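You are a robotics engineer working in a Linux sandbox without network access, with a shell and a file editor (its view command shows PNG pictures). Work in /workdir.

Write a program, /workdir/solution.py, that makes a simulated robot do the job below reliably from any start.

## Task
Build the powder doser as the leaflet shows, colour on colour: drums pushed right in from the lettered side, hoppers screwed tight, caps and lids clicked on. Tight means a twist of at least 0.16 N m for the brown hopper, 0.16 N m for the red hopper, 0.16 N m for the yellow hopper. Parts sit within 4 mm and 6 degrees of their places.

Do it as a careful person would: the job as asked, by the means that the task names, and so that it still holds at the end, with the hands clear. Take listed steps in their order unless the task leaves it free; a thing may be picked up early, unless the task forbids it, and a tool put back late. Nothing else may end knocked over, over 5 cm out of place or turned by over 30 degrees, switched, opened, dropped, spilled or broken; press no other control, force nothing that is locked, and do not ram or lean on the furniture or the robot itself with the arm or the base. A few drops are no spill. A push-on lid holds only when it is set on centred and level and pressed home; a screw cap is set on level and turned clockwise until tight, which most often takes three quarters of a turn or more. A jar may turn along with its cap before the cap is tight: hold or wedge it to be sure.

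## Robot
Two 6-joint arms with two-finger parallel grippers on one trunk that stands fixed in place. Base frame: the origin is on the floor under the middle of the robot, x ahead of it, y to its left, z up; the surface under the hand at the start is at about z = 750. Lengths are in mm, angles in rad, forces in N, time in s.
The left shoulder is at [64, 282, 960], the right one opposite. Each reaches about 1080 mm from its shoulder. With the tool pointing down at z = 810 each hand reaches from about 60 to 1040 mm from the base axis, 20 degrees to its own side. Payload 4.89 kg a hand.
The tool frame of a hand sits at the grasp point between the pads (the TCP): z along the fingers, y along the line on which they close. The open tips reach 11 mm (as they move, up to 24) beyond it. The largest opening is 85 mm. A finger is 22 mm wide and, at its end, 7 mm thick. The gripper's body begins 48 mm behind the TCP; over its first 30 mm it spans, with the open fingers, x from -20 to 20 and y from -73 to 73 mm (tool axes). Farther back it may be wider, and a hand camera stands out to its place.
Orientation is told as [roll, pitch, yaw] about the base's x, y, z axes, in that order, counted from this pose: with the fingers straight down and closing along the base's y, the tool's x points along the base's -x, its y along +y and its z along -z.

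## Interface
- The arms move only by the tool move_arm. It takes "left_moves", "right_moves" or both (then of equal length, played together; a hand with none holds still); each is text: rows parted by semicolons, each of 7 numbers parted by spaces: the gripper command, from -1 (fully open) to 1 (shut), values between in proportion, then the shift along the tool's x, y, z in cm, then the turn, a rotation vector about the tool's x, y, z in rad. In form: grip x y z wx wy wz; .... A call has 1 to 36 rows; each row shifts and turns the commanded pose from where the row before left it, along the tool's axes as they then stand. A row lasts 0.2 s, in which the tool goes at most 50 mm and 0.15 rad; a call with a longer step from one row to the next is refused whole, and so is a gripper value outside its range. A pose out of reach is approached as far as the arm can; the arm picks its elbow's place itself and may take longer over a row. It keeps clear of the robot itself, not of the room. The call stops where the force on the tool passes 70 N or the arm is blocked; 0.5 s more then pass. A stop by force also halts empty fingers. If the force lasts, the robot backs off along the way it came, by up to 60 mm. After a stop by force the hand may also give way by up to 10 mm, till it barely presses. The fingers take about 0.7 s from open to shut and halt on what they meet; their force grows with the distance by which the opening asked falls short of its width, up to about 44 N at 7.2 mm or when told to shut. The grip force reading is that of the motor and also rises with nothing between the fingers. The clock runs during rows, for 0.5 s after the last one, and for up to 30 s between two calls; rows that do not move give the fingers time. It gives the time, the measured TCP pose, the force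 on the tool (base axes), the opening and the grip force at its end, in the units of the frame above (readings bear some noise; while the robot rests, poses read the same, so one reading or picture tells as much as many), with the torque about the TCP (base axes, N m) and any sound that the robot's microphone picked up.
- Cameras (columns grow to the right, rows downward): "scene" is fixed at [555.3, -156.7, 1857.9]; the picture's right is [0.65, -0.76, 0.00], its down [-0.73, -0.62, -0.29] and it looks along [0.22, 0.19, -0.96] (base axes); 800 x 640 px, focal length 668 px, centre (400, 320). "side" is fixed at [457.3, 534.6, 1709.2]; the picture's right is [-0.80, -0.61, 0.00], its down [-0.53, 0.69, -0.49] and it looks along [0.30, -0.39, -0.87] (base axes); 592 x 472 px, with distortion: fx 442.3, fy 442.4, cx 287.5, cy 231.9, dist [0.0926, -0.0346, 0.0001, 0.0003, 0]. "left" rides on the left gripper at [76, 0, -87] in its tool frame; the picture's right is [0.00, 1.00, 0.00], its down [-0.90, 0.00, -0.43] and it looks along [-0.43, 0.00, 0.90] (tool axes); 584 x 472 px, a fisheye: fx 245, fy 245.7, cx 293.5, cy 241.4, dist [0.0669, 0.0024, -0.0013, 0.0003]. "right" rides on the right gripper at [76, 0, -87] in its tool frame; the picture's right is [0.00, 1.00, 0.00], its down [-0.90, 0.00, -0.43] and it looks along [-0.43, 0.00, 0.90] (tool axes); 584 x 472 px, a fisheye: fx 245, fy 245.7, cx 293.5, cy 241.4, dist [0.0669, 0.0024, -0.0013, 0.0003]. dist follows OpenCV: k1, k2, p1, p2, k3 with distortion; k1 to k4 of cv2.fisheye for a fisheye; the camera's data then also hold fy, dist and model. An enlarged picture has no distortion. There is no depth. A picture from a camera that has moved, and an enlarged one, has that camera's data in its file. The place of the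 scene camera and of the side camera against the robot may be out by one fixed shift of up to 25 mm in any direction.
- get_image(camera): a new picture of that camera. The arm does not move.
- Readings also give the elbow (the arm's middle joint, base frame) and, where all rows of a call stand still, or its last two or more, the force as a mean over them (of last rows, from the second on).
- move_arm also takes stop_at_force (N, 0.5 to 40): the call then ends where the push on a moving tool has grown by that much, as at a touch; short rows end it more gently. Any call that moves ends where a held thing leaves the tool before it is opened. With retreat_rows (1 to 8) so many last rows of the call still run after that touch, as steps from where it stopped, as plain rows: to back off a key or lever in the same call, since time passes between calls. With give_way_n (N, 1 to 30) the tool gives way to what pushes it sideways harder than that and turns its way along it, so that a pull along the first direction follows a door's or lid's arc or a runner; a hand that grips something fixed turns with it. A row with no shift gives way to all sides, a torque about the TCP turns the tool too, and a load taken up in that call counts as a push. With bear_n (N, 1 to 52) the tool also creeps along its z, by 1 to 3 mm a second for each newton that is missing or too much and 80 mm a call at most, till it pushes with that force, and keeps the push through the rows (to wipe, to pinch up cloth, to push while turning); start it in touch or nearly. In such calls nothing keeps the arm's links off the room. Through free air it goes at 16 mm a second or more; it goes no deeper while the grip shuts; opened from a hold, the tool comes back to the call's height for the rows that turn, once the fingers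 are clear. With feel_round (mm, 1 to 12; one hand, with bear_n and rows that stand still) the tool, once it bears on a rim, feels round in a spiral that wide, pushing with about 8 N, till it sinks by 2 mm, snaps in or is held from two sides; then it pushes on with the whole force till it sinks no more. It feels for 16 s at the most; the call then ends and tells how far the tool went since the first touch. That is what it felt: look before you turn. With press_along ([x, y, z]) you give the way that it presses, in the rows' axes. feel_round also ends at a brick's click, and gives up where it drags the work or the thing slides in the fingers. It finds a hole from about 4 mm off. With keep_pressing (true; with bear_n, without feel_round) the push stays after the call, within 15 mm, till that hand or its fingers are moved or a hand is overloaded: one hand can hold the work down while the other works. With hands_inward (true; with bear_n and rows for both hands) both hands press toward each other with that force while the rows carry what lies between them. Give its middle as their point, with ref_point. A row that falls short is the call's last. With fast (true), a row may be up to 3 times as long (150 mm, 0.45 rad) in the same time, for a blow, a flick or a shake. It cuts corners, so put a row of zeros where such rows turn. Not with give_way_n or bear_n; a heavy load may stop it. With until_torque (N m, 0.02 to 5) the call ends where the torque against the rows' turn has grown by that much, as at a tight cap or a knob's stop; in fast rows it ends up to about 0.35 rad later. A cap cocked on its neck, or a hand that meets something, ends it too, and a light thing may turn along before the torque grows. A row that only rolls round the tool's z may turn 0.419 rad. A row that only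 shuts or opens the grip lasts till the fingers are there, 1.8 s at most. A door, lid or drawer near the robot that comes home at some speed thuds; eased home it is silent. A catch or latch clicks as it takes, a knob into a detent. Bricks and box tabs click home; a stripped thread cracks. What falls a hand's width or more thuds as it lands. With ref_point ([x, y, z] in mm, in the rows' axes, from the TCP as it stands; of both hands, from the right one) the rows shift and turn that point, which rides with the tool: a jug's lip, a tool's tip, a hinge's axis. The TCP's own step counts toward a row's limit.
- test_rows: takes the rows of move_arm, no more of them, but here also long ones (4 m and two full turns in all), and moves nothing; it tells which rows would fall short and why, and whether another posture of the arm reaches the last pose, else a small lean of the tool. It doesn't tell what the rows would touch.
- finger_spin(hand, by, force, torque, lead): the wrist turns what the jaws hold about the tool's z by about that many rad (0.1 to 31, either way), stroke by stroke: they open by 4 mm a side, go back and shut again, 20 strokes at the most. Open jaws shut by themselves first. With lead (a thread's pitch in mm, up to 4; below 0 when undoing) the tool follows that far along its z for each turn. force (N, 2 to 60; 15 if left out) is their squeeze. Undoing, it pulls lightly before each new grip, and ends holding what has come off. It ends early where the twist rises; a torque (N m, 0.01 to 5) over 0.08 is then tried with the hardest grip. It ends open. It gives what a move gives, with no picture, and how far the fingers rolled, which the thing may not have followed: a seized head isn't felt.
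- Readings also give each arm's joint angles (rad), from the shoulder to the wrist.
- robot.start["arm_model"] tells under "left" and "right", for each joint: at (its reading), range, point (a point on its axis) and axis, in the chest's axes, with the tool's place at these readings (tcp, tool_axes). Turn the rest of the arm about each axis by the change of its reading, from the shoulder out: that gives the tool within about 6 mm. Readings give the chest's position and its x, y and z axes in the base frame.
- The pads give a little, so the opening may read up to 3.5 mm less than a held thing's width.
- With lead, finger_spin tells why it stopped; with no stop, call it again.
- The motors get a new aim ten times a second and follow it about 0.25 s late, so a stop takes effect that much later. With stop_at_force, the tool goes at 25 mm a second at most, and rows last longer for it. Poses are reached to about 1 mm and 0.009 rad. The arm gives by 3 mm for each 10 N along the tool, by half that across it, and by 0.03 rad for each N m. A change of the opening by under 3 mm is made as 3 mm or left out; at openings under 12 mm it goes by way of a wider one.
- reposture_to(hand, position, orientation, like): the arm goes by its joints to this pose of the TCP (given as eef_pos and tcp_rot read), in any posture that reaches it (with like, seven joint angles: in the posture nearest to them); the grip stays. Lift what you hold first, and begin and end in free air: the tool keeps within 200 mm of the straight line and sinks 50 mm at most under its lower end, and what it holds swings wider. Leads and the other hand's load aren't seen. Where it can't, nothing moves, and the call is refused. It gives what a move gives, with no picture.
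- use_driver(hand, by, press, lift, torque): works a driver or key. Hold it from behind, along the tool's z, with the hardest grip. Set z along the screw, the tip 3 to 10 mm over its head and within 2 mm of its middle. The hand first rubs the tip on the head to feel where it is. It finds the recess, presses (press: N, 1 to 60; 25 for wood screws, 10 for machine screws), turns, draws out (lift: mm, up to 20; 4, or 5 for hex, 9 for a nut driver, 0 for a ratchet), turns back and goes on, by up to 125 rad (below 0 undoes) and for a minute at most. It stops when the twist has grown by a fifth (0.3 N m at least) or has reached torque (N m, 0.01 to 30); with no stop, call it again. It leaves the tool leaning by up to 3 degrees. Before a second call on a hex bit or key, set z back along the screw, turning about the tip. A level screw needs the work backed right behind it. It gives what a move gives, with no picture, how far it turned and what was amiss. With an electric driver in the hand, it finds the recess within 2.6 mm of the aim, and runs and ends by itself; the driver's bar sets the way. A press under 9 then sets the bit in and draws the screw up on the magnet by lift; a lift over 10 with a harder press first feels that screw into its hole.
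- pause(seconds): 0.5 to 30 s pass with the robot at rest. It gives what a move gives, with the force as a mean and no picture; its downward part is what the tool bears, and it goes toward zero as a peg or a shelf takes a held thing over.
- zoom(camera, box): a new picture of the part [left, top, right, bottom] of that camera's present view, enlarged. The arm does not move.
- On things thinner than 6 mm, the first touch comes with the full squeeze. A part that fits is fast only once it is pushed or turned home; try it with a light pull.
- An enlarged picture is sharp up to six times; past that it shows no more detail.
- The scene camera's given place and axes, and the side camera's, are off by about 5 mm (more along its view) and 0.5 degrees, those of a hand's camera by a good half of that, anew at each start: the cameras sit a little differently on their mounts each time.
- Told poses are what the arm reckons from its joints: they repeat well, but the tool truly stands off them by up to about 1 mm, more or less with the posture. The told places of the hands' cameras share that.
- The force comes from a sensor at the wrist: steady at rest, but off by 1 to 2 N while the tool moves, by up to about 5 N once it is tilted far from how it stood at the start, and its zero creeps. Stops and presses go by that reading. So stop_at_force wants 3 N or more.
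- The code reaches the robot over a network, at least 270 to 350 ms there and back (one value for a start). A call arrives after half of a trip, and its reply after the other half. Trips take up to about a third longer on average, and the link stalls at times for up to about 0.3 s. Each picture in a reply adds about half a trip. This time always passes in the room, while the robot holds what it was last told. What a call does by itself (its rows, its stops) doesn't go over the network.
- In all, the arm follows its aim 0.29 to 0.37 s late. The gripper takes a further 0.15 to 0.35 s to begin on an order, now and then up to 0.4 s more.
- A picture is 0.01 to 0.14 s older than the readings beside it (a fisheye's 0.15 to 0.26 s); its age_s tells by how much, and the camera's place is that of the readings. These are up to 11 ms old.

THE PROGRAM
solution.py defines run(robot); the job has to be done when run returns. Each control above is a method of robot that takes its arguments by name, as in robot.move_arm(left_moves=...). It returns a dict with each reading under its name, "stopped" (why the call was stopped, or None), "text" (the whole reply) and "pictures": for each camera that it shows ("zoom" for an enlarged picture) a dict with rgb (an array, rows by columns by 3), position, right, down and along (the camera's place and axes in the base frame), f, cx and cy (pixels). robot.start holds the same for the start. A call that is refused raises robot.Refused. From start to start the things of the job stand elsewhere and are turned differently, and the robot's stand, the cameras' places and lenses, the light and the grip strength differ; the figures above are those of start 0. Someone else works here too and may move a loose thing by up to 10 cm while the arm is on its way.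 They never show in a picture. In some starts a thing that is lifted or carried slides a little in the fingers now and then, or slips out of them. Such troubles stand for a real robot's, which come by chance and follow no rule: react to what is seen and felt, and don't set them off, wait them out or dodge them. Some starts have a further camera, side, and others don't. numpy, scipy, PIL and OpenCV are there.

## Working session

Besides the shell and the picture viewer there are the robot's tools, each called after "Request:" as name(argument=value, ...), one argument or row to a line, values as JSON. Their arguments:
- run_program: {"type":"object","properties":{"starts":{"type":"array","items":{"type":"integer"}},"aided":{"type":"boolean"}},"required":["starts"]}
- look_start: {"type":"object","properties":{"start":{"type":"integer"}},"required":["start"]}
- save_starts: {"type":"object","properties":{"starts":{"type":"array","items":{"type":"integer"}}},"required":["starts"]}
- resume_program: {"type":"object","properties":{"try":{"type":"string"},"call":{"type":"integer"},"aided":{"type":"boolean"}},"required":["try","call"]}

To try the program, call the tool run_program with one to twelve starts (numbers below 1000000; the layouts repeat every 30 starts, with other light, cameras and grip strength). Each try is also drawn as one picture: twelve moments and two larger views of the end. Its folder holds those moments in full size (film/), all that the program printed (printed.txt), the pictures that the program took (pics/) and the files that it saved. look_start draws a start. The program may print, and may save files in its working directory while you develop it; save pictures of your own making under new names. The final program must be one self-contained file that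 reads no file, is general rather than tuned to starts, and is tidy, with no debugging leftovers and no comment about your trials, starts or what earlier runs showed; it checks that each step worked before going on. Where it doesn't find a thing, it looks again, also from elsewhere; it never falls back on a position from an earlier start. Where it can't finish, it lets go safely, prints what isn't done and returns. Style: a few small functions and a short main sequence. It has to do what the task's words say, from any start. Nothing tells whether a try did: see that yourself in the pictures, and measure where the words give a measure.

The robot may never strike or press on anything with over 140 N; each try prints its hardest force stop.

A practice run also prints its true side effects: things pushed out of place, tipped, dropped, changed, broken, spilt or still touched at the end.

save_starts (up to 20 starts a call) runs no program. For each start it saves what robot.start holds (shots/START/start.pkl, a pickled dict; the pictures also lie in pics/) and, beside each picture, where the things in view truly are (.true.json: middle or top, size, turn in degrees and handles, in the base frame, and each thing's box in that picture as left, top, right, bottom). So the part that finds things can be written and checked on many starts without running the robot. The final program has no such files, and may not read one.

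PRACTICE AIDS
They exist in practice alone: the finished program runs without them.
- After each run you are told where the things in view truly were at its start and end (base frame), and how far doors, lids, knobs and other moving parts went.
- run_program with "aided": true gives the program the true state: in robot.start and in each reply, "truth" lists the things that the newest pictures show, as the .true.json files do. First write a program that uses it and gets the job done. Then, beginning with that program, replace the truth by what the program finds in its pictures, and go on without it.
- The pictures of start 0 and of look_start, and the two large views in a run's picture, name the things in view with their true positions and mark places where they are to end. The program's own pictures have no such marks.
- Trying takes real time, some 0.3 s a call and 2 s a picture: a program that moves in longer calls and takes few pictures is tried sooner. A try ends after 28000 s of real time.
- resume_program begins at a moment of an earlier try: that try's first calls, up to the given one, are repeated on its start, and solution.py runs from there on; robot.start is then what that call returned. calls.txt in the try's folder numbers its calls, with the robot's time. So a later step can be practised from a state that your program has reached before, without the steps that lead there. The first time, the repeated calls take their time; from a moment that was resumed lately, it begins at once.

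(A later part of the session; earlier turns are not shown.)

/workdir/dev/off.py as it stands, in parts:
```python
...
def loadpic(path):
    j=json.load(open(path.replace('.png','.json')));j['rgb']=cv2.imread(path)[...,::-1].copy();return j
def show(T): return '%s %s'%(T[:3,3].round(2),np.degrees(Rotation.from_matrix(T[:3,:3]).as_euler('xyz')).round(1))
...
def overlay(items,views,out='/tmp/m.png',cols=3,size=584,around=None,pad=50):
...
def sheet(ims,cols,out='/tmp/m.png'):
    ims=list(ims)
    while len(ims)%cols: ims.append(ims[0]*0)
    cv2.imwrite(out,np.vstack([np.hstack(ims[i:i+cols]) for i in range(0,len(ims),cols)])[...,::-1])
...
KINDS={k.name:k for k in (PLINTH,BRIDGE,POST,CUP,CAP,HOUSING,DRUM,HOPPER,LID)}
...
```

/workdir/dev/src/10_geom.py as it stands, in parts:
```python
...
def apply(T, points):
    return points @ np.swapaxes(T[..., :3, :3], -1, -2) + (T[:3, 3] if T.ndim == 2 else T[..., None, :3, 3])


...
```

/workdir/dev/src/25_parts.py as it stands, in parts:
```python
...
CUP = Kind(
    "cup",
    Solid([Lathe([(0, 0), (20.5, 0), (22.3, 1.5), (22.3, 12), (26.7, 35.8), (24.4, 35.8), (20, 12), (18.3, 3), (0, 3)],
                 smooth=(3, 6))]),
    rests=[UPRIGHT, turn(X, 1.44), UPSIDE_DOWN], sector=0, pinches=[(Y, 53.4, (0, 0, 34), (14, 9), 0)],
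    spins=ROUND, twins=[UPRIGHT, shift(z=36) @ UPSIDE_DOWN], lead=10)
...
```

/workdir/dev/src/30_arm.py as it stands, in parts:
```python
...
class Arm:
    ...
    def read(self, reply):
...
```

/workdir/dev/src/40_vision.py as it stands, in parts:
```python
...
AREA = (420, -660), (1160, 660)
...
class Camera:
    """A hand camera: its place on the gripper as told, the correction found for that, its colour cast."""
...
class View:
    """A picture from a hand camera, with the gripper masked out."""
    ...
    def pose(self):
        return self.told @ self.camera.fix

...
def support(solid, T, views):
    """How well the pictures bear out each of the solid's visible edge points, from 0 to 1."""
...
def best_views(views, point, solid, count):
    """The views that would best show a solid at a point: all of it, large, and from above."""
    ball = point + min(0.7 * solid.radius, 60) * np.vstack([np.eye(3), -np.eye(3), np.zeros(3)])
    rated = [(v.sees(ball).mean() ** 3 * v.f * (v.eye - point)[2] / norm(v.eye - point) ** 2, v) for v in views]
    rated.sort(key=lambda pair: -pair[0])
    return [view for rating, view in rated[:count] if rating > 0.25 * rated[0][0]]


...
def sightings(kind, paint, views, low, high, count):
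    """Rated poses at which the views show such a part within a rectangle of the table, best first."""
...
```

```bash
cd /workdir && cat dev/src/40_vision.py dev/src/50_map.py
```

```text
# ---------------------------------------------------------------- seeing


TABLE = 750.0
AREA = (420, -660), (1160, 660)
PLAN_HEIGHT, PLAN_CELL, SLANTS = TABLE + 20, 2.0, 8
# Middle and spread of log(red / green), log(green / blue) and log(brightness), with white at 0.
PAINTS = {"slate": ((0.0, 0.0, -0.8), (0.1, 0.1, 0.35)), "beech": ((0.25, 0.38, -0.25), (0.08, 0.12, 0.45)),
          "white": ((0.02, 0.04, -0.1), (0.08, 0.1, 0.6)), "black": ((0.03, 0.03, -1.4), (0.13, 0.15, 0.4)),
          "brown": ((0.43, 0.3, -0.8), (0.14, 0.15, 0.5)), "red": ((1.0, 0.14, -0.4), (0.28, 0.16, 0.7)),
          "yellow": ((0.17, 1.15, -0.2), (0.13, 0.38, 0.7))}


def likeness(colours, paint):
    """How well colours agree with a paint, from 0 to 1."""
    r, g, b = np.moveaxis(np.log(colours + 0.02), -1, 0)
    tones = r - g, g - b, np.maximum(r, np.maximum(g, b))
    return np.exp(-0.5 * sum(((tone - middle) / spread) ** 2 for tone, middle, spread in zip(tones, *PAINTS[paint])))


def camera_pose(picture):
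    axes = np.c_[picture["right"], picture["down"], picture["along"]]
    return pose(picture["position"], Rotation.from_matrix(axes).as_matrix())


def sample(image, pixels):
    if not len(pixels):
        return np.zeros(pixels.shape[:-1] + image.shape[2:], np.float32)
    maps = pixels.reshape(len(pixels), -1, 2).astype(np.float32)
    found = cv2.remap(image, maps, None, cv2.INTER_LINEAR, borderMode=cv2.BORDER_CONSTANT)
    return found.reshape(pixels.shape[:-1] + image.shape[2:]).astype(np.float32)


class Camera:
    """A hand camera: its place on the gripper as told, the correction found for that, its colour cast."""

    def __init__(self, told):
        self.told, self.fix, self.cast = told, np.eye(4), np.ones(3)

    @property
    def mount(self):
        return self.told @ self.fix

    def balance(self, views):
        """Takes the colour cast from the bright parts of its views."""
        colours = np.vstack([view.image[::8, ::8].reshape(-1, 3) / view.white for view in views])
        bright = colours[colours.min(1) > 0.6]
        self.cast = np.median(bright / bright.max(1, keepdims=True), 0)


class View:
    """A picture from a hand camera, with the gripper masked out."""

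    def __init__(self, picture, camera, gap):
        self.camera, self.told = camera, camera_pose(picture)
        self.f, self.centre = picture["f"], np.array([picture["cx"], picture["cy"]]) - 0.5
        self.image = cv2.GaussianBlur(picture["rgb"].astype(np.uint16) * 256, (0, 0), 0.8)
        self.free = np.zeros(self.image.shape[:2], np.uint8)
        self.free[3:-3, 3:-3] = 1
        tool = self.told @ inv(camera.told)
        for low, high in hand_boxes(gap)[:9]:
            self.blank(apply(tool, grid(*np.c_[low - 1.5, high + 1.5])))
        self.white = np.percentile(self.image[::6, ::6].max(-1), 85)
        self.screens = []

    def blank(self, points):
        """Leaves out the part of the picture that these points span."""
        cv2.fillConvexPoly(self.free, cv2.convexHull(self.project(points).clip(-9999, 9999).astype(np.int32)), 0)

    def behind(self, screens):
        """The same view, knowing of solids that may stand in the way."""
        view = copy(self)
        view.screens = screens
        vars(view).pop("plan", None)
        return view

    @property
    def pose(self):
        return self.told @ self.camera.fix

    @property
    def eye(self):
        return self.pose[:3, 3]

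    def project(self, points):
        p = apply(inv(self.pose), points)
        return self.f * p[..., :2] / np.maximum(p[..., 2:], 1) + self.centre

    def sees(self, points):
        seen = sample(self.free, self.project(points)) > 0
        for solid, T in self.screens:
            seen[seen] = ~solid.hides(apply(inv(T), points[seen]), apply(inv(T), self.eye))
        return seen

    def colours(self, points):
        """Colours at points, with white at about 1."""
        return sample(self.image, self.project(points)) / (self.white * self.camera.cast).astype(np.float32)

    def flatten(self, points):
        """Where the rays through points meet the level plane of the plan."""
        eye = self.eye
        return eye[:2] + (points[..., :2] - eye[:2]) * (eye[2] - PLAN_HEIGHT) / (eye[2] - points[..., 2:])

    def level(self, image, corner, cell, shape, height):
        """The image as it would lie on a level plane; rows go along x."""
        K = np.array([[self.f, 0, self.centre[0]], [0, self.f, self.centre[1]], [0, 0, 1]])
        plane = np.array([[0, cell, corner[0]], [cell, 0, corner[1]], [0, 0, height], [0, 0, 1]])
        return cv2.warpPerspective(image, K @ inv(self.pose)[:3] @ plane, tuple(map(int, shape[::-1])),
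                                   flags=cv2.INTER_LINEAR | cv2.WARP_INVERSE_MAP)

    @cached_property
    def plan(self):
        """The picture laid flat, as maps of edges by their slant and of paints; and the maps' corner."""
        rays = np.c_[(grid(*[(0, len(self.free))] * 2) - self.centre) / self.f, np.ones(4)] @ self.pose[:3, :3].T
        rays[:, 2] = np.minimum(rays[:, 2], -0.6 * norm(rays[:, :2], axis=1))
        ground = self.flatten(self.eye + rays)
        where = ground.min(0), PLAN_CELL / 2, np.ceil(np.ptp(ground, axis=0) / PLAN_CELL) * 2, PLAN_HEIGHT
        blur = 0.4 * self.f / (self.eye[2] - PLAN_HEIGHT)
        image = cv2.GaussianBlur(self.image, (0, 0), blur) if blur > 0.8 else self.image
        colours = self.level(image, *where) / (self.white * self.camera.cast).astype(np.float32)
        free = cv2.erode(self.level(self.free, *where), np.ones((5, 5)), borderValue=0)
        logs = np.log(colours + 0.15)
        gx, gy = (cv2.Sobel(logs, -1, *order, scale=1 / 8) for order in ((0, 1), (1, 0)))
        xx, yy, xy = (np.einsum("ijk,ijk->ij", a, b) for a, b in ((gx, gx), (gy, gy), (gx, gy)))
        sharp = np.maximum(xx + yy - cv2.blur(xx + yy, (5, 5)), 0)
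        strength = free * sharp / (sharp + 0.025 ** 2)
        slant = np.arctan2(-2 * xy, yy - xx + 1e-12)
        maps = [2 * cv2.GaussianBlur(strength * (np.cos(slant - a) + 0.3 * np.cos(2 * (slant - a))), (0, 0), 2.0)
                [::2, ::2] for a in around(SLANTS).astype(np.float32)]
        maps += [free[::2, ::2] * likeness(colours[::2, ::2], paint) for paint in PAINTS]
        return np.pad((np.clip(maps, -1, 1) * 100).astype(np.int8), [(0, 0), (1, 1), (1, 1)]), where[0] - PLAN_CELL

    def hints(self, paint, point, radius):
        """Whether there is some of a paint, and something with edges, round a point."""
        maps, corner = self.plan
        (i, j), (k, l) = ((self.flatten(point) - corner + [[-radius], [radius]]) / PLAN_CELL).clip(0).astype(int)
        window = maps[:, i:k, j:l]
        return min(np.sum(window[SLANTS + list(PAINTS).index(paint)] > 50), np.sum(window[:SLANTS] > 35) / 3) > 20

    def match(self, solid, paint, turns, spots):
        """How well the solid suits the picture at each spot (rows) in each turn (columns)."""
        maps, corner = self.plan
        middle = spots.mean(0)
        placed = pose(middle) @ turns
        points, tangents, faces = solid.sketches(apply(inv(placed), self.eye[None])[:, 0])
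        edges = self.flatten(apply(placed, points))
        slants = np.rint(heading(self.flatten(apply(placed, points + tangents)) - edges) * SLANTS / np.pi) % SLANTS
        layers = np.c_[slants, np.full(faces.shape[:2], SLANTS + list(PAINTS).index(paint))].astype(int)
        cells = np.rint((np.hstack([edges, self.flatten(apply(placed, faces))]) - corner) / PLAN_CELL).astype(int)
        steps = np.rint((self.flatten(spots + placed[0, :3, :3] @ solid.middle + turns[0, :3, 3])
                         - self.flatten(apply(placed[0], solid.middle))) / PLAN_CELL).astype(int)
        low, high = cells.min((0, 1)) + steps.min(0), cells.max((0, 1)) + steps.max(0) + 1
        rows, columns = (np.arange(a, b).clip(0, n - 1) for a, b, n in zip(low, high, maps.shape[1:]))
        window = maps[:, rows[:, None], columns]
        strides = np.array([len(columns), 1])
        index = (layers * window[0].size + (cells - low) @ strides)[..., None] + steps @ strides
        values = window.ravel().take(index)
        return values[:, :48].sum(1, dtype=np.int16).T / 4800, values[:, 48:].sum(1, dtype=np.int16).T / 1600

    def edges_near(self, points, tangents, reach):
        """For each model edge point: the way across it, how far that way a pictured edge lies, its strength."""
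        rays = points - self.eye
        across = unit(np.cross(rays, tangents))
        pixel = np.median(rays @ self.pose[:3, 2]) / self.f
        width = max(reach, 2 * pixel)
        step = max(pixel / 2, width / 16)
        offsets = step * np.arange(-int(width / step) - 2, int(width / step) + 3)
        middle = self.project(points)
        sideways, along = ((self.project(points + 0.1 * v) - middle) * 10 for v in (across, tangents))
        strip = middle[:, None] + offsets[:, None] * sideways[:, None]
        colours = sum(sample(self.image, strip + k * 2 * unit(along)[:, None]) for k in (-1, 0, 1)) / (3 * self.white)
        slope = norm(colours[:, 2:] - colours[:, :-2], axis=-1) / (colours[:, 1:-1].mean(-1) + 0.15)
        before, here, after = slope[:, :-2], slope[:, 1:-1], slope[:, 2:]
        strength = ((here > before) & (here >= after)) * here ** 2 / (here ** 2 + 0.04 ** 2)
        best = np.arange(len(points)), (strength * np.exp(-1.4 * (offsets[2:-2] / width) ** 2)).argmax(1)
        fraction = (before - after)[best] / np.minimum(2 * (before - 2 * here + after)[best], -1e-6)
        seen = (sample(self.free, strip[:, [0, -1]]) > 0).all(1)
        return across, offsets[2:-2][best[1]] + step * fraction.clip(-1, 1), strength[best] * seen, width


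def outline(solid, T, view):
    """The solid's edges that the view can see, in the solid's own frame."""
    eye = apply(inv(T), view.eye)
    points, tangents = solid.seen_edges(eye, 3 * norm(eye - solid.middle) / view.f)
    seen = view.sees(apply(T, points + 1.5 * unit(eye - points))) & (angle_between(tangents, points - eye) > 0.2)
    return points[seen], tangents[seen]


def misfit(solid, T, view, edges, reach):
    """Weighted offsets of pictured edges from the model's, with the points and ways that they act along."""
    points = apply(T, edges[0])
    across, offset, strength, width = view.edges_near(points, edges[1] @ T[:3, :3].T, reach)
    weight = np.sqrt(strength / (1 + (2.5 * offset / width) ** 2))
    return points, across * weight[:, None], offset * weight


def nudge(twist, about):
    """The motion by a shift and a turn (in mm at 30 mm from the point `about`)."""
    return pose(about + twist[:3]) @ turn(twist[3:], 1 / 30) @ pose(-about)


def levers(points, ways, about):
    return np.c_[ways, np.cross(points - about, ways) / 30]


def springs(shifts, turns, R=np.eye(3)):
    """How stiffly a fit is tied to its guess, along and about the axes R."""
    axes = np.kron(np.eye(2), R)
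    return axes @ np.diag([*shifts, *turns]) @ axes.T


def fit(solid, guess, views, reaches=(3, 2, 1.2, 0.7), stiffness=np.eye(6) * 0.1):
    """Moves a solid from a guess until its edges lie on those in the pictures."""
    T, moved = guess, np.zeros(6)
    for reach in reaches:
        outlines = [(view, outline(solid, T, view)) for view in views]
        for _ in range(2):
            middle = apply(T, solid.middle)
            H, b = stiffness + np.eye(6), -stiffness @ moved
            for points, ways, offsets in (misfit(solid, T, v, e, reach) for v, e in outlines if len(e[0]) > 5):
                J = levers(points, ways, middle)
                H, b = H + J.T @ J, b + J.T @ offsets
            twist = np.linalg.solve(H, b)
            T, moved = nudge(twist, middle) @ T, moved + twist
    return T


def support(solid, T, views):
    """How well the pictures bear out each of the solid's visible edge points, from 0 to 1."""
    shares = [np.zeros(10)]
    for view in views:
        points, tangents = outline(solid, T, view)
        if len(points) > 5:
            _, offset, strength, width = view.edges_near(apply(T, points), tangents @ T[:3, :3].T, 1.2)
            shares.append(strength * np.exp(-(2 * offset / width) ** 2))
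    return np.concatenate(shares)


def calibrate(camera, solid, T, views):
    """Finds the camera's true place on its gripper from views of one solid; returns the solid's pose."""
    for reach in (5, 4, 3, 2, 1.2, 0.7, 0.5):
        outlines = [(view, outline(solid, T, view)) for view in views]
        for _ in range(3):
            middle = apply(T, solid.middle)
            H, b = np.eye(12), np.zeros(12)
            for view, edges in outlines:
                points, ways, offsets = misfit(solid, T, view, edges, reach)
                own = levers(apply(inv(view.pose), points), ways @ view.pose[:3, :3], 0)
                J = np.c_[levers(points, ways, middle), -own]
                H, b = H + J.T @ J, b + J.T @ offsets
            twist = np.linalg.solve(H, b)
            T, camera.fix = nudge(twist[:6], middle) @ T, camera.fix @ nudge(twist[6:], np.zeros(3))
    return T


def best_views(views, point, solid, count):
    """The views that would best show a solid at a point: all of it, large, and from above."""
    ball = point + min(0.7 * solid.radius, 60) * np.vstack([np.eye(3), -np.eye(3), np.zeros(3)])
    rated = [(v.sees(ball).mean() ** 3 * v.f * (v.eye - point)[2] / norm(v.eye - point) ** 2, v) for v in views]
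    rated.sort(key=lambda pair: -pair[0])
    return [view for rating, view in rated[:count] if rating > 0.25 * rated[0][0]]


def painted(solid, paint, T, views):
    """The share of the solid's visible faces that show its paint."""
    shares = [np.zeros(3)]
    for view in views:
        points = apply(T, solid.seen_skin(apply(inv(T), view.eye), 80))
        shares.append(likeness(view.colours(points), paint)[view.sees(points)])
    return np.concatenate(shares).mean()


TILTS = np.array([turn([np.cos(a), np.sin(a), 0], 0.28) for a in around(8)])


def best_match(solid, paint, turns, spots, views):
    edges, faces = np.mean([view.match(solid, paint, turns, spots) for view in views], 0)
    scores = (edges + 0.03) * (faces + 0.1)
    spot, k = np.unravel_index(scores.argmax(), scores.shape)
    return scores[spot, k], pose(spots[spot]) @ turns[k]


def rate(solid, paint, T, views):
    return support(solid, T, views).mean() * np.sqrt(painted(solid, paint, T, views))


def merit(solid, paint, T, views):
    """Like the rating, but it gains by explaining more of the pictures."""
    shares = support(solid, T, views)
    return shares.sum() * np.sqrt(painted(solid, paint, T, views) / len(shares))


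def rematch(solid, paint, guess, views):
    """The best match near a rough pose."""
    middle = apply(guess, solid.middle)
    spots = middle + grid(*[range(-6, 7, 2)] * 2, range(-9, 10, 3))
    turns = [turn(Z, k * 3 / solid.radius) @ pose(-middle) @ guess for k in (-1, 0, 1)]
    return best_match(solid, paint, np.array(turns), spots, views)


def polish(kind, paint, guess, views, rounds=3):
    """The best pose near a guess and its rating; tries the part's twins, tilts and other heights too."""
    solid = kind.solid

    def likeliest(starts, count):
        return [T for _, T in sorted((rematch(solid, paint, T, views) for T in starts), key=lambda m: -m[0])[:count]]

    def best_fit(starts):
        fits = [fit(solid, T, views, (3, 1.5, 0.8)) for T in starts]
        return max(((merit(solid, paint, T, views), T) for T in fits), key=lambda pair: pair[0])

    best, T = best_fit([guess] + likeliest([guess @ twin for twin in kind.twins], 1))
    for _ in range(rounds):
        middle = pose(apply(T, solid.middle))
        level = min(kind.turns, key=lambda rest: norm(rest[2, :3] - T[2, :3]))
        starts = [shift(z=dz) @ middle @ swing(T[:3, :3] @ level[2, :3], Z) @ inv(middle) @ T
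                  for dz in (-5, 5)]
        starts += likeliest([T @ twin for twin in kind.twins[1:]], 2)
        if solid.radius < 70:
            starts += likeliest([middle @ tilt @ inv(middle) @ U for tilt in TILTS for U in [T] + starts[2:3]], 3)
        score, found = best_fit(starts)
        if score > best:
            T = found
        if score < 1.03 * best:
            break
        best = score
    return rate(solid, paint, T, views), T


def leading(solid, rated, count):
    """The best of some rated poses that lie apart."""
    kept = []
    for rating, T in sorted(rated, key=lambda pair: -pair[0]):
        if len(kept) < count and all(norm(apply(T - U, solid.middle)) > 12 for _, U in kept):
            kept.append((rating, T))
    return kept


def sightings(kind, paint, views, low, high, count):
    """Rated poses at which the views show such a part within a rectangle of the table, best first."""
    solid = kind.solid
    tile = grid(*[spaced(-24, 24, 4)] * 2, (-20, -9))
    rough = []
    for middle in grid(spaced(low[0], high[0], 48), spaced(low[1], high[1], 48), [PLAN_HEIGHT]):
        near = best_views(views, middle, solid, 4)
        if near and np.mean([view.hints(paint, middle, 20 + solid.radius / 2) for view in near]) >= 0.5:
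            rough.append(best_match(solid, paint, kind.turns, tile + middle, near))
    finer = [rematch(solid, paint, T, best_views(views, apply(T, solid.middle), solid, 4))
             for _, T in leading(solid, rough, 6 * count)]
    found = leading(solid, finer, 3 * count)
    for rounds, keep in ((0, count + 1), (3, count + 1)):
        found = leading(solid, [polish(kind, paint, T, best_views(views, apply(T, solid.middle), solid, 4), rounds)
                                for _, T in found], keep)
    return found


# ---------------------------------------------------------------- the table


class Relief:
    """A map of heights, and the risk of being at a place near them."""

    CORNER, CELL, SHAPE = np.array([250.0, -850.0]), 2.0, (550, 850)
    # Room kept sideways, room kept above, and the cost of having less.
    MARGINS = ((2, 1.0, 12.0), (4, 2.5, 1.2), (10, 2.5, 0.4), (20, -25.0, 0.4))

    def __init__(self, heights):
        self.heights, self.wider = heights, {}

    @classmethod
    def cells(cls, points):
        index = np.clip(np.rint((points[..., :2] - cls.CORNER) / cls.CELL), 0, np.subtract(cls.SHAPE, 1)).astype(int)
        return index[..., 0], index[..., 1]

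    @classmethod
    def of(cls, points):
        heights = np.zeros(cls.SHAPE, np.float32)
        np.maximum.at(heights, cls.cells(points), points[:, 2])
        return cls(heights)

    def grown(self, radius):
        if radius not in self.wider:
            size = 2 * int(radius / self.CELL) + 1
            shape = cv2.MORPH_ELLIPSE if radius < 12 else cv2.MORPH_RECT
            self.wider[radius] = cv2.dilate(self.heights, cv2.getStructuringElement(shape, (size, size)))
        return self.wider[radius]

    def depth(self, points, radius):
        """How far the deepest of some points lies below the heights within a radius of it."""
        return (self.grown(radius)[self.cells(points)] - points[..., 2]).max(-1)

    def risk(self, points):
        cells, z = self.cells(points), points[..., 2]
        depths = [((self.grown(radius)[cells] - z).max(-1) + room, cost) for radius, room, cost in self.MARGINS]
        return sum(cost * np.clip(depth / 3, 0, 1) for depth, cost in depths) + np.maximum(depths[0][0], 0)


def blanked(view, parts):
    view = view.behind([])
    view.free = view.free.copy()
    for part in parts:
        if view.sees(part.hull[::9]).any():
            view.blank(part.hull[::3])
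    return view


def behind(heights):
    """What may stand unseen behind tall things: they are taken to go on rising."""
    tall = cv2.morphologyEx(np.where(heights > TABLE + 90, heights, 0), cv2.MORPH_OPEN, np.ones((1, 7)))
    for _ in range(60):
        tall[1:] = np.maximum(tall[1:], (tall[:-1] + 2 * Relief.CELL) * (tall[:-1] > 0))
    return np.minimum(tall, TABLE + 280)


def chart(views, parts):
    """The relief of all but the parts, and where the table top is bare."""
    views = [blanked(view, parts) for view in views]
    bare, board = np.zeros((2, *Relief.SHAPE), np.float32)
    for view in views:
        where = Relief.CORNER, Relief.CELL, Relief.SHAPE, TABLE + 6
        colours = view.level(view.image, *where) / (view.white * view.camera.cast).astype(np.float32)
        free = view.level(cv2.erode(view.free, np.ones((5, 5))), *where)
        bare += free * likeness(colours, "white")
        board += free * likeness(colours, "beech")
    lead = cv2.GaussianBlur(board - bare, (0, 0), 0.7) + 0.03 * cv2.GaussianBlur(board - bare, (0, 0), 8)
    cloud = stereo(views, np.vstack([part.hull for part in parts]))
    things = cv2.morphologyEx(Relief.of(cloud).heights, cv2.MORPH_CLOSE, np.ones((5, 5)))
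    things[things < TABLE + 18] = 0
    heights = np.maximum(np.maximum(things, behind(things)), TABLE + 10 * (lead > 0)).astype(np.float32)
    return heights, (lead < -0.3) & (heights == TABLE)
```

```bash
cd /workdir && grep -v "joints allow" runs/024_start14/log.txt | sed -n '1,400p' | cut -c1-220 | awk '/STEP.*bridge/{f=1} f' | head -50; echo ------; grep -v "joints allow" runs/024_start0/log.txt | cut -c1-220 | awk '/STEP.*cup/{n++} n>=2' | head -24
```

```text
   193 c94 p44 STEP draw_near bridge 0 wall 279 cpu 69
   193 c94 p44 STEP advance cup 0.0 wall 279 cpu 70
   203 c98 p46   examine cup r0.57 n2 [524.9 267.5 748.8] [ -0.1  -0.  -11.8] moved 2.1 true-err [-0.1  0.6 -1.3]
   203 c98 p46   cost plan 0.0
   208 c100 p47   refit cup True r0.52/0.57 moved [-0.2  0.1 -0. ] 0.0 true-err [-0.3  0.7 -1.3]
   212 c103 p47   unsettled reach_for [-0.3 -0.2  0.4] [-0.5  0.2  0. ]
   218 c105 p47   clasp left cup gap 53.1/53.4 lean 0.01 [524.6 267.6 790.2] F [0.3 0.4 0.9]
   220 c107 p48   in hand cup r0.47 slid [-0.6  0.5  0.8] [-0.  -0.7 -0. ] true-err [-0.2  0.8 -1.4]
   220 c107 p48   cost join 0.0
   227 c111 p48   unsettled join [-0.2 -0.8  0.9] [-0.1  0.2 -0.1]
   227 c112 p49   in hand cup r0.39 slid [-1.1  0.3 -0.5] [-0.   0.4  0. ] true-err [ 0.3 -0.3 -3.4]
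   227 c112 p49   refit plinth True r0.64/0.56 moved [ 0.2  0.5 -0.4] 0.2 true-err [ 0.3  1.  -0.2]
   232 c116 p50   in hand cup r0.42 slid [ 0.5  1.  -1.3] [-0.   0.2 -0. ] true-err [ 0.4  1.5 -2. ]
   232 c116 p50   refit plinth True r0.65/0.56 moved [ 0.   0.  -0.4] 0.0 true-err [ 0.3  1.1 -0.6]
   241 c121 p50   feel join True short [-0.3 -0.5  3.5] F [-0.1 -0.1  0.4] lean 0.01 [0.5  0.48 0.37]
   252 c127 p52   refit plinth True r0.55/0.56 moved [-0.3 -0.2  0.1] 0.1 true-err [-0.   0.9 -0.5]
   252 c127 p52   examine cup r0.60 n2 [695.2  51.8 755.2] [  0.6  -0.6 -30.5] moved 1.5 true-err [-0.   0.7 -0.9]
   252 c127 p52   seat cup out/aside/angle [-0.34  0.78  0.86] fast True
   252 c127 p52 STEP advance cup 85.0 wall 333 cpu 71
   261 c131 p54   examine cup r0.60 n2 [618.  273.5 759.1] [ 0.3 -0.5 -8. ] moved 0.9 true-err [-0.1  1.4 -1. ]
   261 c131 p54   cost plan 0.0
   266 c133 p55   refit cup True r0.54/0.60 moved [-0.3 -0.3  0. ] 0.0 true-err [-0.4  1.2 -1. ]
   270 c136 p55   unsettled reach_for [-0.5  0.6  0.2] [0.4 0.2 0.2]
   276 c140 p55   unsettled reach_for [ 0.7 -0.3  0.7] [-0.1  0.1  0.3]
   279 c141 p55   clasp left cup gap 53.8/53.4 lean 0.01 [616.7 273.  799.6] F [0.1 0.  0.4]
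   281 c143 p56   in hand cup r0.53 slid [-1.   0.3  0.2] [ 0.  -0.8 -0. ] true-err [-0.5  1.5 -1.2]
   281 c143 p56   cost join 0.0
   287 c148 p57   in hand cup r0.60 slid [ 0.1 -0.  -0.7] [ 0. -0.  0.] true-err [ 0.2  1.1 -1.1]
   287 c148 p57   refit plinth True r0.68/0.56 moved [ 0.1  0.1 -0.1] 0.1 true-err [ 0.1  1.  -0.6]
   292 c151 p57   unsettled join [0.  0.1 0.2] [-0.4 -0.2  0.3]
   292 c152 p58   in hand cup r0.58 slid [-0.1 -0.1  0.1] [0.  0.3 0. ] true-err [ 0.3  1.  -1. ]
   292 c152 p58   refit plinth True r0.71/0.56 moved [ 0.  -0.  -0.1] 0.0 true-err [ 0.1  1.  -0.7]
   296 c155 p58   unsettled join [ 0.4 -1.1  0.1] [-0.4  0.   0.3]
   300 c156 p58   feel join False short [0.5 0.6 3.1] F [-1.1  0.5  4.3] lean 0.01 [0.08 0.77 0.22]
   310 c162 p60   refit plinth True r0.57/0.56 moved [ 0.1  0.1 -0.1] 0.1 true-err [ 0.2  1.1 -0.8]
   310 c162 p60   examine cup r0.61 n2 [695.5 136.6 754.8] [ -0.   -0.5 -29.7] moved 0.7 true-err [ 0.4  0.7 -1.3]
   310 c162 p60   seat cup out/aside/angle [-0.34  0.66  0.54] fast True
   310 c162 p60 STEP advance cup -85.0 wall 387 cpu 73
   324 c167 p62   examine cup r0.60 n2 [ 869.4 -238.9  749.7] [-0.1 -0.8  0.1] moved 1.3 true-err [ 0.1  0.2 -0.4]
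   324 c167 p62   cost plan 0.0
   327 c169 p63   refit cup True r0.56/0.60 moved [0.1 0.3 0. ] 0.1 true-err [ 0.2  0.5 -0.4]
   338 c175 p63   clasp right cup gap 53.8/53.4 lean 0.01 [ 869.2 -238.2  790.6] F [ 0.1 -0.2  0. ]
   340 c177 p64   in hand cup r0.44 slid [0.8 0.3 0.5] [ 0.  -0.3 -0. ] true-err [ 0.6  0.2 -1.2]
   340 c177 p64   cost join 0.0
   347 c181 p65   in hand cup r0.49 slid [-0.5 -0.5 -0.5] [ 0.1  0.1 -0. ] true-err [-0.1  1.5 -1.4]
   347 c181 p65   refit plinth True r0.65/0.56 moved [ 0.2 -0.7  0.2] 0.1 true-err [ 0.3  0.4 -0.7]
   349 c183 p66   in hand cup r0.49 slid [ 0.1 -0.  -0.2] [ 0.1  0.1 -0. ] true-err [ 0.1  1.1 -0.5]
   349 c183 p66   refit plinth True r0.69/0.56 moved [-0.   0.1  0.2] 0.0 true-err [ 0.3  0.5 -0.5]
   354 c186 p66   unsettled join [ 0.6 -0.5  1.2] [0.1 0.3 0.1]
   357 c187 p66   feel join False short [0.2 0.1 3.5] F [-0.7 -0.6  4.4] lean 0.01 [0.53 0.3  0.45]
------
   412 c205 p67 STEP advance cup 85.0 wall 475 cpu 73
   423 c209 p69   examine cup r0.22 n2 [413.8 659.3 786.7] [-89.6 -15.9 -92.4] moved 32.5 true-err [-573.3  319.6   12.8]
   442 c217 p73   sight cup white 0.16@[361 667 757] 0.15@[349 787 791] 0.14@[432 721 791]
   453 c221 p75   examine cup r0.23 n2 [348.  645.  762.2] [-76.    0.5 -99.4] moved 299.1 true-err [-639.8  303.1   -7.5]
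   461 c225 p77   examine cup r0.28 n2 [318.6 778.4 798.4] [96.5  5.  90.5] moved 28.6 true-err [-668.6  439.4   22.3]
   461 c225 p77   cost plan 1.5
   465 c227 p78   refit cup False r0.17/0.28 moved [-0.   0.4  0. ] 0.2 true-err [-668.6  439.7   22.3]
   465 c227 p78 MISHAP the cup is not where it was
   477 c233 p80   examine cup r0.18 n2 [363.9 787.5 787. ] [-81.6   4.9  95.8] moved 311.7 true-err [-658.7  447.    15.6]
   494 c241 p84   sight cup white 0.17@[395 786 766] 0.16@[252 777 789] 0.16@[341 847 787]
   507 c245 p86   examine cup r0.22 n2 [364.2 806.8 747. ] [67.6  5.6 85.8] moved 32.1 true-err [-624.3  467.2  -20.2]
   514 c249 p88   examine cup r0.23 n2 [234.4 784.9 797.3] [80.8 16.2 82.5] moved 58.2 true-err [-753.   444.4   26.1]
   514 c249 p88   cost plan 1.1
   520 c251 p89   refit cup False r0.12/0.23 moved [ 0.2 -0.5 -0. ] 0.4 true-err [-752.8  443.7   26.1]
   520 c251 p89 MISHAP the cup is not where it was
   534 c257 p91   examine cup r0.26 n2 [234.  785.7 807.9] [98.7 15.6 93.8] moved 32.1 true-err [-753.3  447.2   31.3]
   553 c265 p95   sight cup white 0.17@[239 788 785] 0.16@[272 825 803] 0.16@[179 897 785]
   562 c269 p97   examine cup r0.28 n2 [227.4 793.2 799. ] [88.8  0.  90. ] moved 18.9 true-err [-759.7  454.2   25.4]
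   570 c273 p99   examine cup r0.31 n2 [251.3 820.8 811.8] [101.4   0.1  90. ] moved 275.4 true-err [-736.2  481.8   34.2]
   570 c273 p99   cost plan 1.6
   578 c275 p100   refit cup False r0.11/0.31 moved [-0.2 -0.4  0. ] 0.0 true-err [-736.4  481.4   34.2]
   578 c275 p100 MISHAP the cup is not where it was
   592 c281 p102   examine cup r0.34 n2 [249.1 820.4 821.1] [101.1  15.5  93.6] moved 27.6 true-err [-738.3  481.6   43.7]
   612 c289 p106   sight cup white 0.23@[341 759 769] 0.21@[340 909 763] 0.20@[342 707 771]
```

```bash
cd /workdir && cat dev/off.py dev/build.py dev/sub.py dev/mont.py; grep "joints allow" runs/024_start14/log.txt | head -3 | cut -c1-500; sed -n 150,175p runs/024_start14/calls.txt | cut -c1-300
```

```text
import glob,json,os,sys,time,pickle
_t=time.time()
for f in sorted(glob.glob('/workdir/dev/src/[1-8]*.py')): exec(compile(open(f).read(),f,'exec'))
cv2.setNumThreads(1)
np.set_printoptions(suppress=True,linewidth=170,precision=2)
def loadpic(path):
    j=json.load(open(path.replace('.png','.json')));j['rgb']=cv2.imread(path)[...,::-1].copy();return j
def show(T): return '%s %s'%(T[:3,3].round(2),np.degrees(Rotation.from_matrix(T[:3,:3]).as_euler('xyz')).round(1))
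class FakeRobot:
    def __init__(s,start): s.start=pickle.load(open(f'/workdir/shots/{start}/start.pkl','rb'))
def truths(start):
    out={}
    for f in glob.glob(f'/workdir/shots/{start}/pics/*.true.json'):
        for t in json.load(open(f))['things']: out[t['name'],tuple(t['centre'])]=t
    return list(out.values())
def survey_data(start,run='023'):
    r=FakeRobot(start);arms=[Arm(r,n) for n in ('left','right')]
    fs=sorted(glob.glob(f'/workdir/runs/{run}_start{start}/pics/*zoom.png'));assert len(fs)==42
    views=[View(loadpic(f),arms[i//21].camera,85) for i,f in enumerate(fs)]
    return arms,views[:16]+views[21:37],[views[16:21],views[37:42]]
def overlay(items,views,out='/tmp/m.png',cols=3,size=584,around=None,pad=50):
    ims=[]
    for v in views:
        im=np.clip(v.image/(v.white*v.camera.cast)*200,0,255).astype(np.uint8);im[v.free==0]//=2
        A=np.array([[size/im.shape[1],0,0],[0,size/im.shape[1],0]])
        if around is not None:
            c=v.project(around);k=size/2/(pad*v.f/(apply(inv(v.pose),around)[2]));A=np.array([[k,0,size/2-k*c[0]],[0,k,size/2-k*c[1]]])
        im=cv2.warpAffine(im,A,(size,size),flags=cv2.INTER_CUBIC)
        for M,T in items:
            p,t=M.seen_edges(apply(inv(T),v.eye))
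            for u in v.project(apply(T,p))@A[:,:2].T+A[:,2]:
                if np.abs(u).max()<5000: cv2.circle(im,tuple(np.rint(u*8).astype(int)),6,(0,255,0),-1,cv2.LINE_AA,3)
        ims.append(im)
    if out is None: return ims
    sheet(ims,cols,out)
def sheet(ims,cols,out='/tmp/m.png'):
    ims=list(ims)
    while len(ims)%cols: ims.append(ims[0]*0)
    cv2.imwrite(out,np.vstack([np.hstack(ims[i:i+cols]) for i in range(0,len(ims),cols)])[...,::-1])
STARTS=[0,1,2,4,8,9,12,13,14,19]
def set_cast(arms,sv):
    for a in arms:
        c=np.vstack([v.image[::8,::8].reshape(-1,3)/v.white for v in sv if v.camera is a.camera]);c=c[c.min(1)>.6]
        a.camera.cast=np.median(c/c.max(1,keepdims=True),0)
def ready(s):
    arms,sv,cal=survey_data(s);fx=pickle.load(open('/workdir/dev/fixes.pkl','rb'))
    for a in arms: a.camera.fix=fx[s,a.name]
    set_cast(arms,sv);return arms,sv,cal
KN={'plinth':PLINTH,'bridge':BRIDGE,'upright':POST,'cup':CUP,'housing':HOUSING,'drum':DRUM,'cap':CAP,'hopper':HOPPER}
def kind_of(t): return [k for n,k in KN.items() if n in t['name']][0]
def true_pose(t):
    k=kind_of(t);yaw=np.radians(t['yaw']+90);return pose(t['centre'])@turn(Z,yaw)@pose(-k.solid.middle)
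def paint_heights(H):
    v=np.interp(H,[748,762,790,860,1030],[0,50,120,190,255]).astype(np.uint8)
    return cv2.applyColorMap(v,cv2.COLORMAP_TURBO)[::-1,::-1,::-1].copy()
KINDS={k.name:k for k in (PLINTH,BRIDGE,POST,CUP,CAP,HOUSING,DRUM,HOPPER,LID)}
def found_parts(s):
    parts=[]
    for n,c,cnt,f in pickle.load(open(f'/workdir/dev/found/found{s}.pkl','rb')):
        for r,T in f[:cnt]: p=Part(KINDS[n],c);p.pose=T;parts.append(p)
    return parts
import glob,sys
pat='/workdir/dev/src/[1-8]*.py' if 'final' in sys.argv else '/workdir/dev/src/*.py'
s=''.join(open(f).read().rstrip('\n')+'\n\n\n' for f in sorted(glob.glob(pat))).rstrip('\n')+'\n'
compile(s,'solution.py','exec');open('/workdir/solution.py','w').write(s);print(len(s.splitlines()),'lines')
D='/workdir/dev/src/'
def sub(p,*pairs):
    p=p if p.startswith('/') else D+p
    s=open(p).read()
    for a,b in zip(pairs[::2],pairs[1::2]):
        assert a in s,(p,a)
        s=s.replace(a,b)
    open(p,'w').write(s)
import sys
from PIL import Image, ImageDraw
import os
def mont(files,out,cols=3,w=584):
    ims=[Image.open(f).convert('RGB') for f in files]
    h=int(w*ims[0].height/ims[0].width)
    rows=(len(ims)+cols-1)//cols
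    W=Image.new('RGB',(cols*w,rows*h))
    for i,im in enumerate(ims):
        im=im.resize((w,h),Image.LANCZOS);ImageDraw.Draw(im).text((3,3),os.path.basename(files[i]),fill=(0,255,0))
        W.paste(im,((i%cols)*w,(i//cols)*h))
    W.save(out)
if __name__=='__main__': mont(sys.argv[3:],'/tmp/m.png',int(sys.argv[1]),int(sys.argv[2]))
     3 c1 p0      move_arm {} None left joints allow a turn about the tool's z of: [2.443, -3.665]
     6 c2 p0      move_arm {} None right joints allow a turn about the tool's z of: [3.665, -2.443]
     8 c3 p0      move_arm {} None left joints allow a turn about the tool's z of: [2.618, -3.316]
150 290.9 s move_arm
151 292.2 s move_arm
152 292.5 s zoom
153 294.0 s move_arm
154 295.1 s move_arm
155 296.3 s move_arm
156 299.9 s move_arm
157 302.0 s move_arm
158 303.9 s move_arm
159 305.9 s move_arm
160 306.3 s zoom
161 310.3 s move_arm
162 310.7 s zoom
163 315.9 s move_arm
164 319.7 s move_arm
165 320.1 s zoom
166 324.1 s move_arm
167 324.4 s zoom
168 327.0 s move_arm
169 327.3 s zoom
170 328.6 s move_arm
171 329.8 s move_arm
172 330.9 s move_arm
173 334.2 s move_arm
174 335.4 s move_arm
175 337.7 s move_arm
```

```bash
cd /workdir && grep -v "joints allow" runs/024_start0/log.txt | cut -c1-200 | head -22; echo -----; grep -v "joints allow" runs/024_start14/log.txt | cut -c1-200 | awk '/STEP advance bridge/{f=1} f' | head -30
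```

```text
     0 c0 p0 STEP g  wall 0 cpu 3
    95 c67 p32   sight plinth slate 0.47@[862  50 760] 0.34@[860 -31 754]
   156 c90 p42   sight bridge beech 0.53@[988  56 757] 0.38@[989 141 758]
   156 c90 p42   sight upright beech 0.52@[954 265 813] 0.50@[ 953 -165  812] 0.40@[989 175 758]
   156 c90 p42   sight cup white 0.55@[693 -19 767] 0.52@[729 295 778] 0.51@[431 660 769] 0.43@[430 568 764]
   156 c90 p42   sight housing red 0.42@[ 691 -148  778] 0.15@[847 354 781]
   156 c90 p42   sight housing brown 0.37@[735 109 778] 0.23@[1080  464  785]
   156 c90 p42   sight housing yellow 0.44@[ 682 -405  779] 0.21@[ 684 -309  761]
   156 c90 p42   sight hopper red 0.26@[ 953 -355  796] 0.16@[ 695 -145  781]
   156 c90 p42   sight hopper brown 0.36@[1085  487  779] 0.15@[749 480 770]
   156 c90 p42   sight hopper yellow 0.39@[ 826 -429  778] 0.19@[ 682 -310  797]
   156 c90 p42   sight lid red 0.52@[859 357 772] 0.23@[ 689 -152  790]
   156 c90 p42   sight lid brown 0.52@[750 479 773] 0.18@[737 111 780]
   156 c90 p42   sight lid yellow 0.67@[ 682 -311  762] 0.25@[ 683 -402  780]
   156 c90 p42   sight drum white 0.68@[ 753 -295  775] 0.65@[ 692 -233  761] 0.58@[722 388 770] 0.36@[1049 -120  758]
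   156 c90 p42   sight cap black 0.47@[ 902 -238  766] 0.46@[1017  406  758] 0.35@[855 197 772]
   156 c90 p42 fix [ 2.9 -1.   2.4] [-0.1 -0.2  0. ] [-0.8  1.6 -0.3] [-0.2 -0.1 -0.1]
   156 c90 p42 STEP draw_near plinth 0 wall 257 cpu 66
   208 c98 p46   examine brown housing r0.40 n4 [735.3 108.6 764.2] [   0.2    0.1 -129.7] moved 1.1 true-err [-0.8 -0.4  0.2]
   208 c98 p46   cost clear_way 0.1
   213 c100 p47   refit brown housing True r0.46/0.40 moved [-0.  -0.  -0.1] 0.0 true-err [-0.8 -0.4  0. ]
   217 c103 p47   unsettled reach_for [-0.8  0.5 -0.1] [-0. -0. -0.]
-----
   530 c297 p84 STEP advance bridge 0 wall 610 cpu 79
   545 c302 p86   examine bridge r0.64 n2 [819.2  45.  749.8] [-0.1 -0.2  2.9] moved 0.3 true-err [ 0.2  1.  -0.2]
   545 c302 p86   cost plan 0.1
   552 c304 p87   refit bridge True r0.56/0.64 moved [-0.2  0.2 -0.1] 0.0 true-err [ 0.   1.2 -0.3]
   563 c311 p87   unsettled reach_for [0.1 0.5 0.7] [-0.3 -0.   0.5]
   565 c312 p87   clasp left bridge gap 56.0/56.0 lean 0.01 [819.4  45.1 772.6] F [-0.6  0.8  0.8]
   567 c314 p88   in hand bridge r0.58 slid [ 0.1 -0.1  0. ] [-0.   0.1 -0.2] true-err [ 0.3  1.6 -0.5]
   567 c314 p88   cost join 0.1
   574 c319 p89   in hand bridge r0.52 slid [ 0.4  0.1 -0.3] [-0.  -0.1 -0.1] true-err [ 0.4  1.1 -0.6]
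   574 c319 p89   refit plinth False r0.00/0.56 moved [-0.  0. -0.] 0.0 true-err [ 0.   0.8 -0.6]
   574 c319 p89 MISHAP the plinth is not where it was
   574 c320 p90   in hand bridge r0.52 slid [0.  0.1 0. ] [-0.  0.  0.] true-err [ 0.5  1.1 -0.6]
   574 c320 p90   set down bridge None
   574 c320 p90   cost set_down 0.0
   582 c324 p90   unsettled set_down [-0.6  0.2  0.3] [-0.  -0.3  0.4]
   587 c326 p90   feel set_down True short [ 0.2 -0.3 11.5] F [-0.3  0.9 -0.5] lean 0.00 
   598 c332 p92   examine plinth r0.62 n2 [694.9  50.9 749.4] [-0.   0.3 -0.1] moved 0.7 true-err [-0.1  0.9 -0.6]
   607 c336 p94   examine bridge r0.54 n2 [474.6  49.9 749.6] [-0.1  0.3  0. ] moved 0.8 true-err [-0.3  0.9 -0.4]
   607 c336 p94   cost plan 0.2
   611 c338 p95   refit bridge True r0.54/0.54 moved [0.  0.2 0.2] 0.0 true-err [-0.3  1.1 -0.2]
   614 c341 p95   unsettled reach_for [ 0.8 -0.2 -0.2] [-0.2 -0.  -0. ]
   621 c345 p95   unsettled reach_for [-0.4  1.   0.1] [-0.2  0.1 -0. ]
   624 c346 p95   clasp left bridge gap 56.0/56.0 lean 0.01 [475.4  49.5 774. ] F [-0.3  0.7 -0.2]
   626 c348 p96   in hand bridge r0.56 slid [ 0.8 -0.1  0.8] [-0.1 -0.3 -0.1] true-err [0.2 1.6 0.2]
   626 c348 p96   cost join 0.1
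   628 c349 p96 MISHAP the bridge slipped out of the fingers
   639 c355 p98   examine bridge r0.05 n2 [563.3  49.6 879.7] [-0.1  3.9  0.1] moved 6.4 true-err [ 92.8  -0.4 129.7]
   655 c363 p102   sight bridge beech 0.61@[471  51 758] 0.40@[471 136 758] 0.38@[471 -34 758]
   666 c367 p104   examine bridge r0.56 n2 [470.7  50.5 749.7] [ 0.   0.4 -0.1] moved 0.7 true-err [-0.2  0.5 -0.3]
   666 c367 p104   cost plan 0.2
```

View /workdir/start0/pics/000_scene.png

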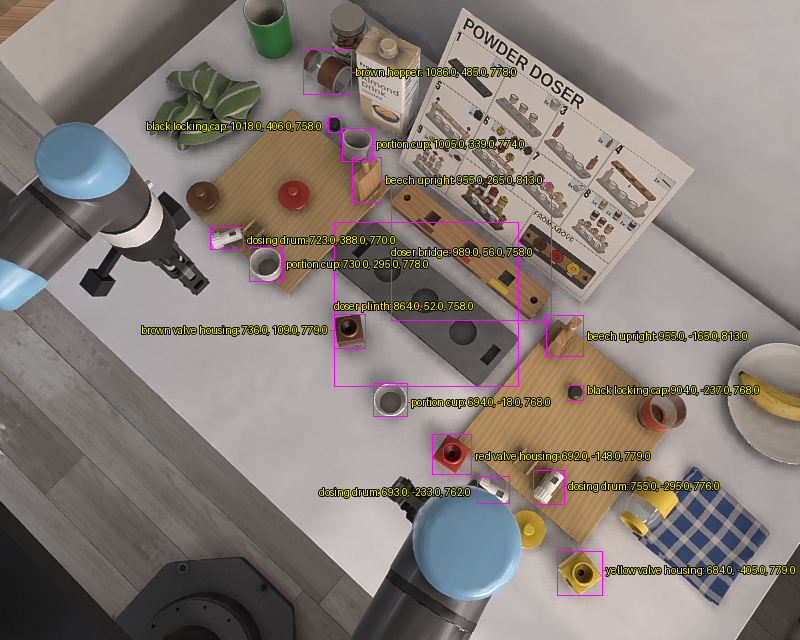

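```bash
cd /workdir && cat >> dev/off.py <<'EOF'
def records(run):
    out=[]
    with open(f'/workdir/runs/{run}/fits.pkl','rb') as f:
        while True:
            try: out.append(pickle.load(f))
            except Exception: return out
def zooms(run): return sorted(glob.glob(f'/workdir/runs/{run}/pics/*zoom.png'),key=lambda p:int(os.path.basename(p).split('_')[0]))
def rec_views(run,rec):
    fs=zooms(run);vs=[]
    for i,fix,cast,told,gap,scr in rec[4]:
        c=Camera(told);c.fix,c.cast=fix,cast
        v=View(loadpic(fs[i]),c,gap);v.screens=[(KINDS[n].solid,U) for n,U in scr];v.index=i;vs.append(v)
    return vs
def rec_of(run,pic,tag=None,kind=None):
    return [r for r in records(run) if r[4] and r[4][-1][0]==pic-1 and tag in (None,r[0]) and kind in (None,r[1])][0]
def run_survey(run):
    cams={}
    fs=zooms(run)
    for r in records(run):
        for i,fix,cast,told,gap,scr in r[4]:
            c=Camera(told);c.fix,c.cast=fix,cast;cams.setdefault(tuple(fix.ravel().round(5)),(c,[]))[1].append(json.load(open(fs[i].replace('.png','.json')))['position'][1])
    cams=[c for c,y in sorted(cams.values(),key=lambda p:-np.mean(p[1]))]
    return [View(loadpic(f),cams[min(i//16,len(cams)-1)],85) for i,f in enumerate(fs[:32])]
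EOF
cat > /tmp/a.py <<'EOF'
exec(open('/workdir/dev/off.py').read())
views=run_survey('024_start0')
f=sightings(CUP,'white',views,*AREA,3)
ims=[]
for r,T in f:
    m=apply(T,CUP.solid.middle);bv=best_views(views,m,CUP.solid,4)
    print(round(r,2),m,len(bv),len(support(CUP.solid,T,bv)))
for T in [f[2][1],pose((1005,339,756))]:
    m=apply(T,CUP.solid.middle);bv=best_views(views,m,CUP.solid,4)
    ims+=(overlay([(CUP.solid,T)],bv,None,size=300,around=m,pad=70)*4)[:4]
f=sightings(CUP,'white',views,(960,300),(1056,396),1)
for r,T in f:
    m=apply(T,CUP.solid.middle);bv=best_views(views,m,CUP.solid,4)
    print(round(r,2),m,len(bv),len(support(CUP.solid,T,bv)),show(T))
T=f[0][1];m=apply(T,CUP.solid.middle);bv=best_views(views,m,CUP.solid,4)
ims+=(overlay([(CUP.solid,T)],bv,None,size=300,around=m,pad=70)*4)[:4]
sheet(ims,4)
EOF
OMP_NUM_THREADS=1 python /tmp/a.py
```

```text
0.52 [729.09 294.7  778.03] 4 731
0.51 [431.25 660.12 768.78] 1 92
0.43 [429.7  568.42 763.5 ] 2 172
0.39 [690.27 -15.98 765.06] 4 659
0.55 [1003.93  338.73  773.68] 4 500 [998.46 338.89 756.64] [ 0.7 17.8  0.5]
0.19 [1013.11  387.48  776.31] 4 497 [1030.9   387.08  774.28] [ 83.5  -0.2 -91.2]
```

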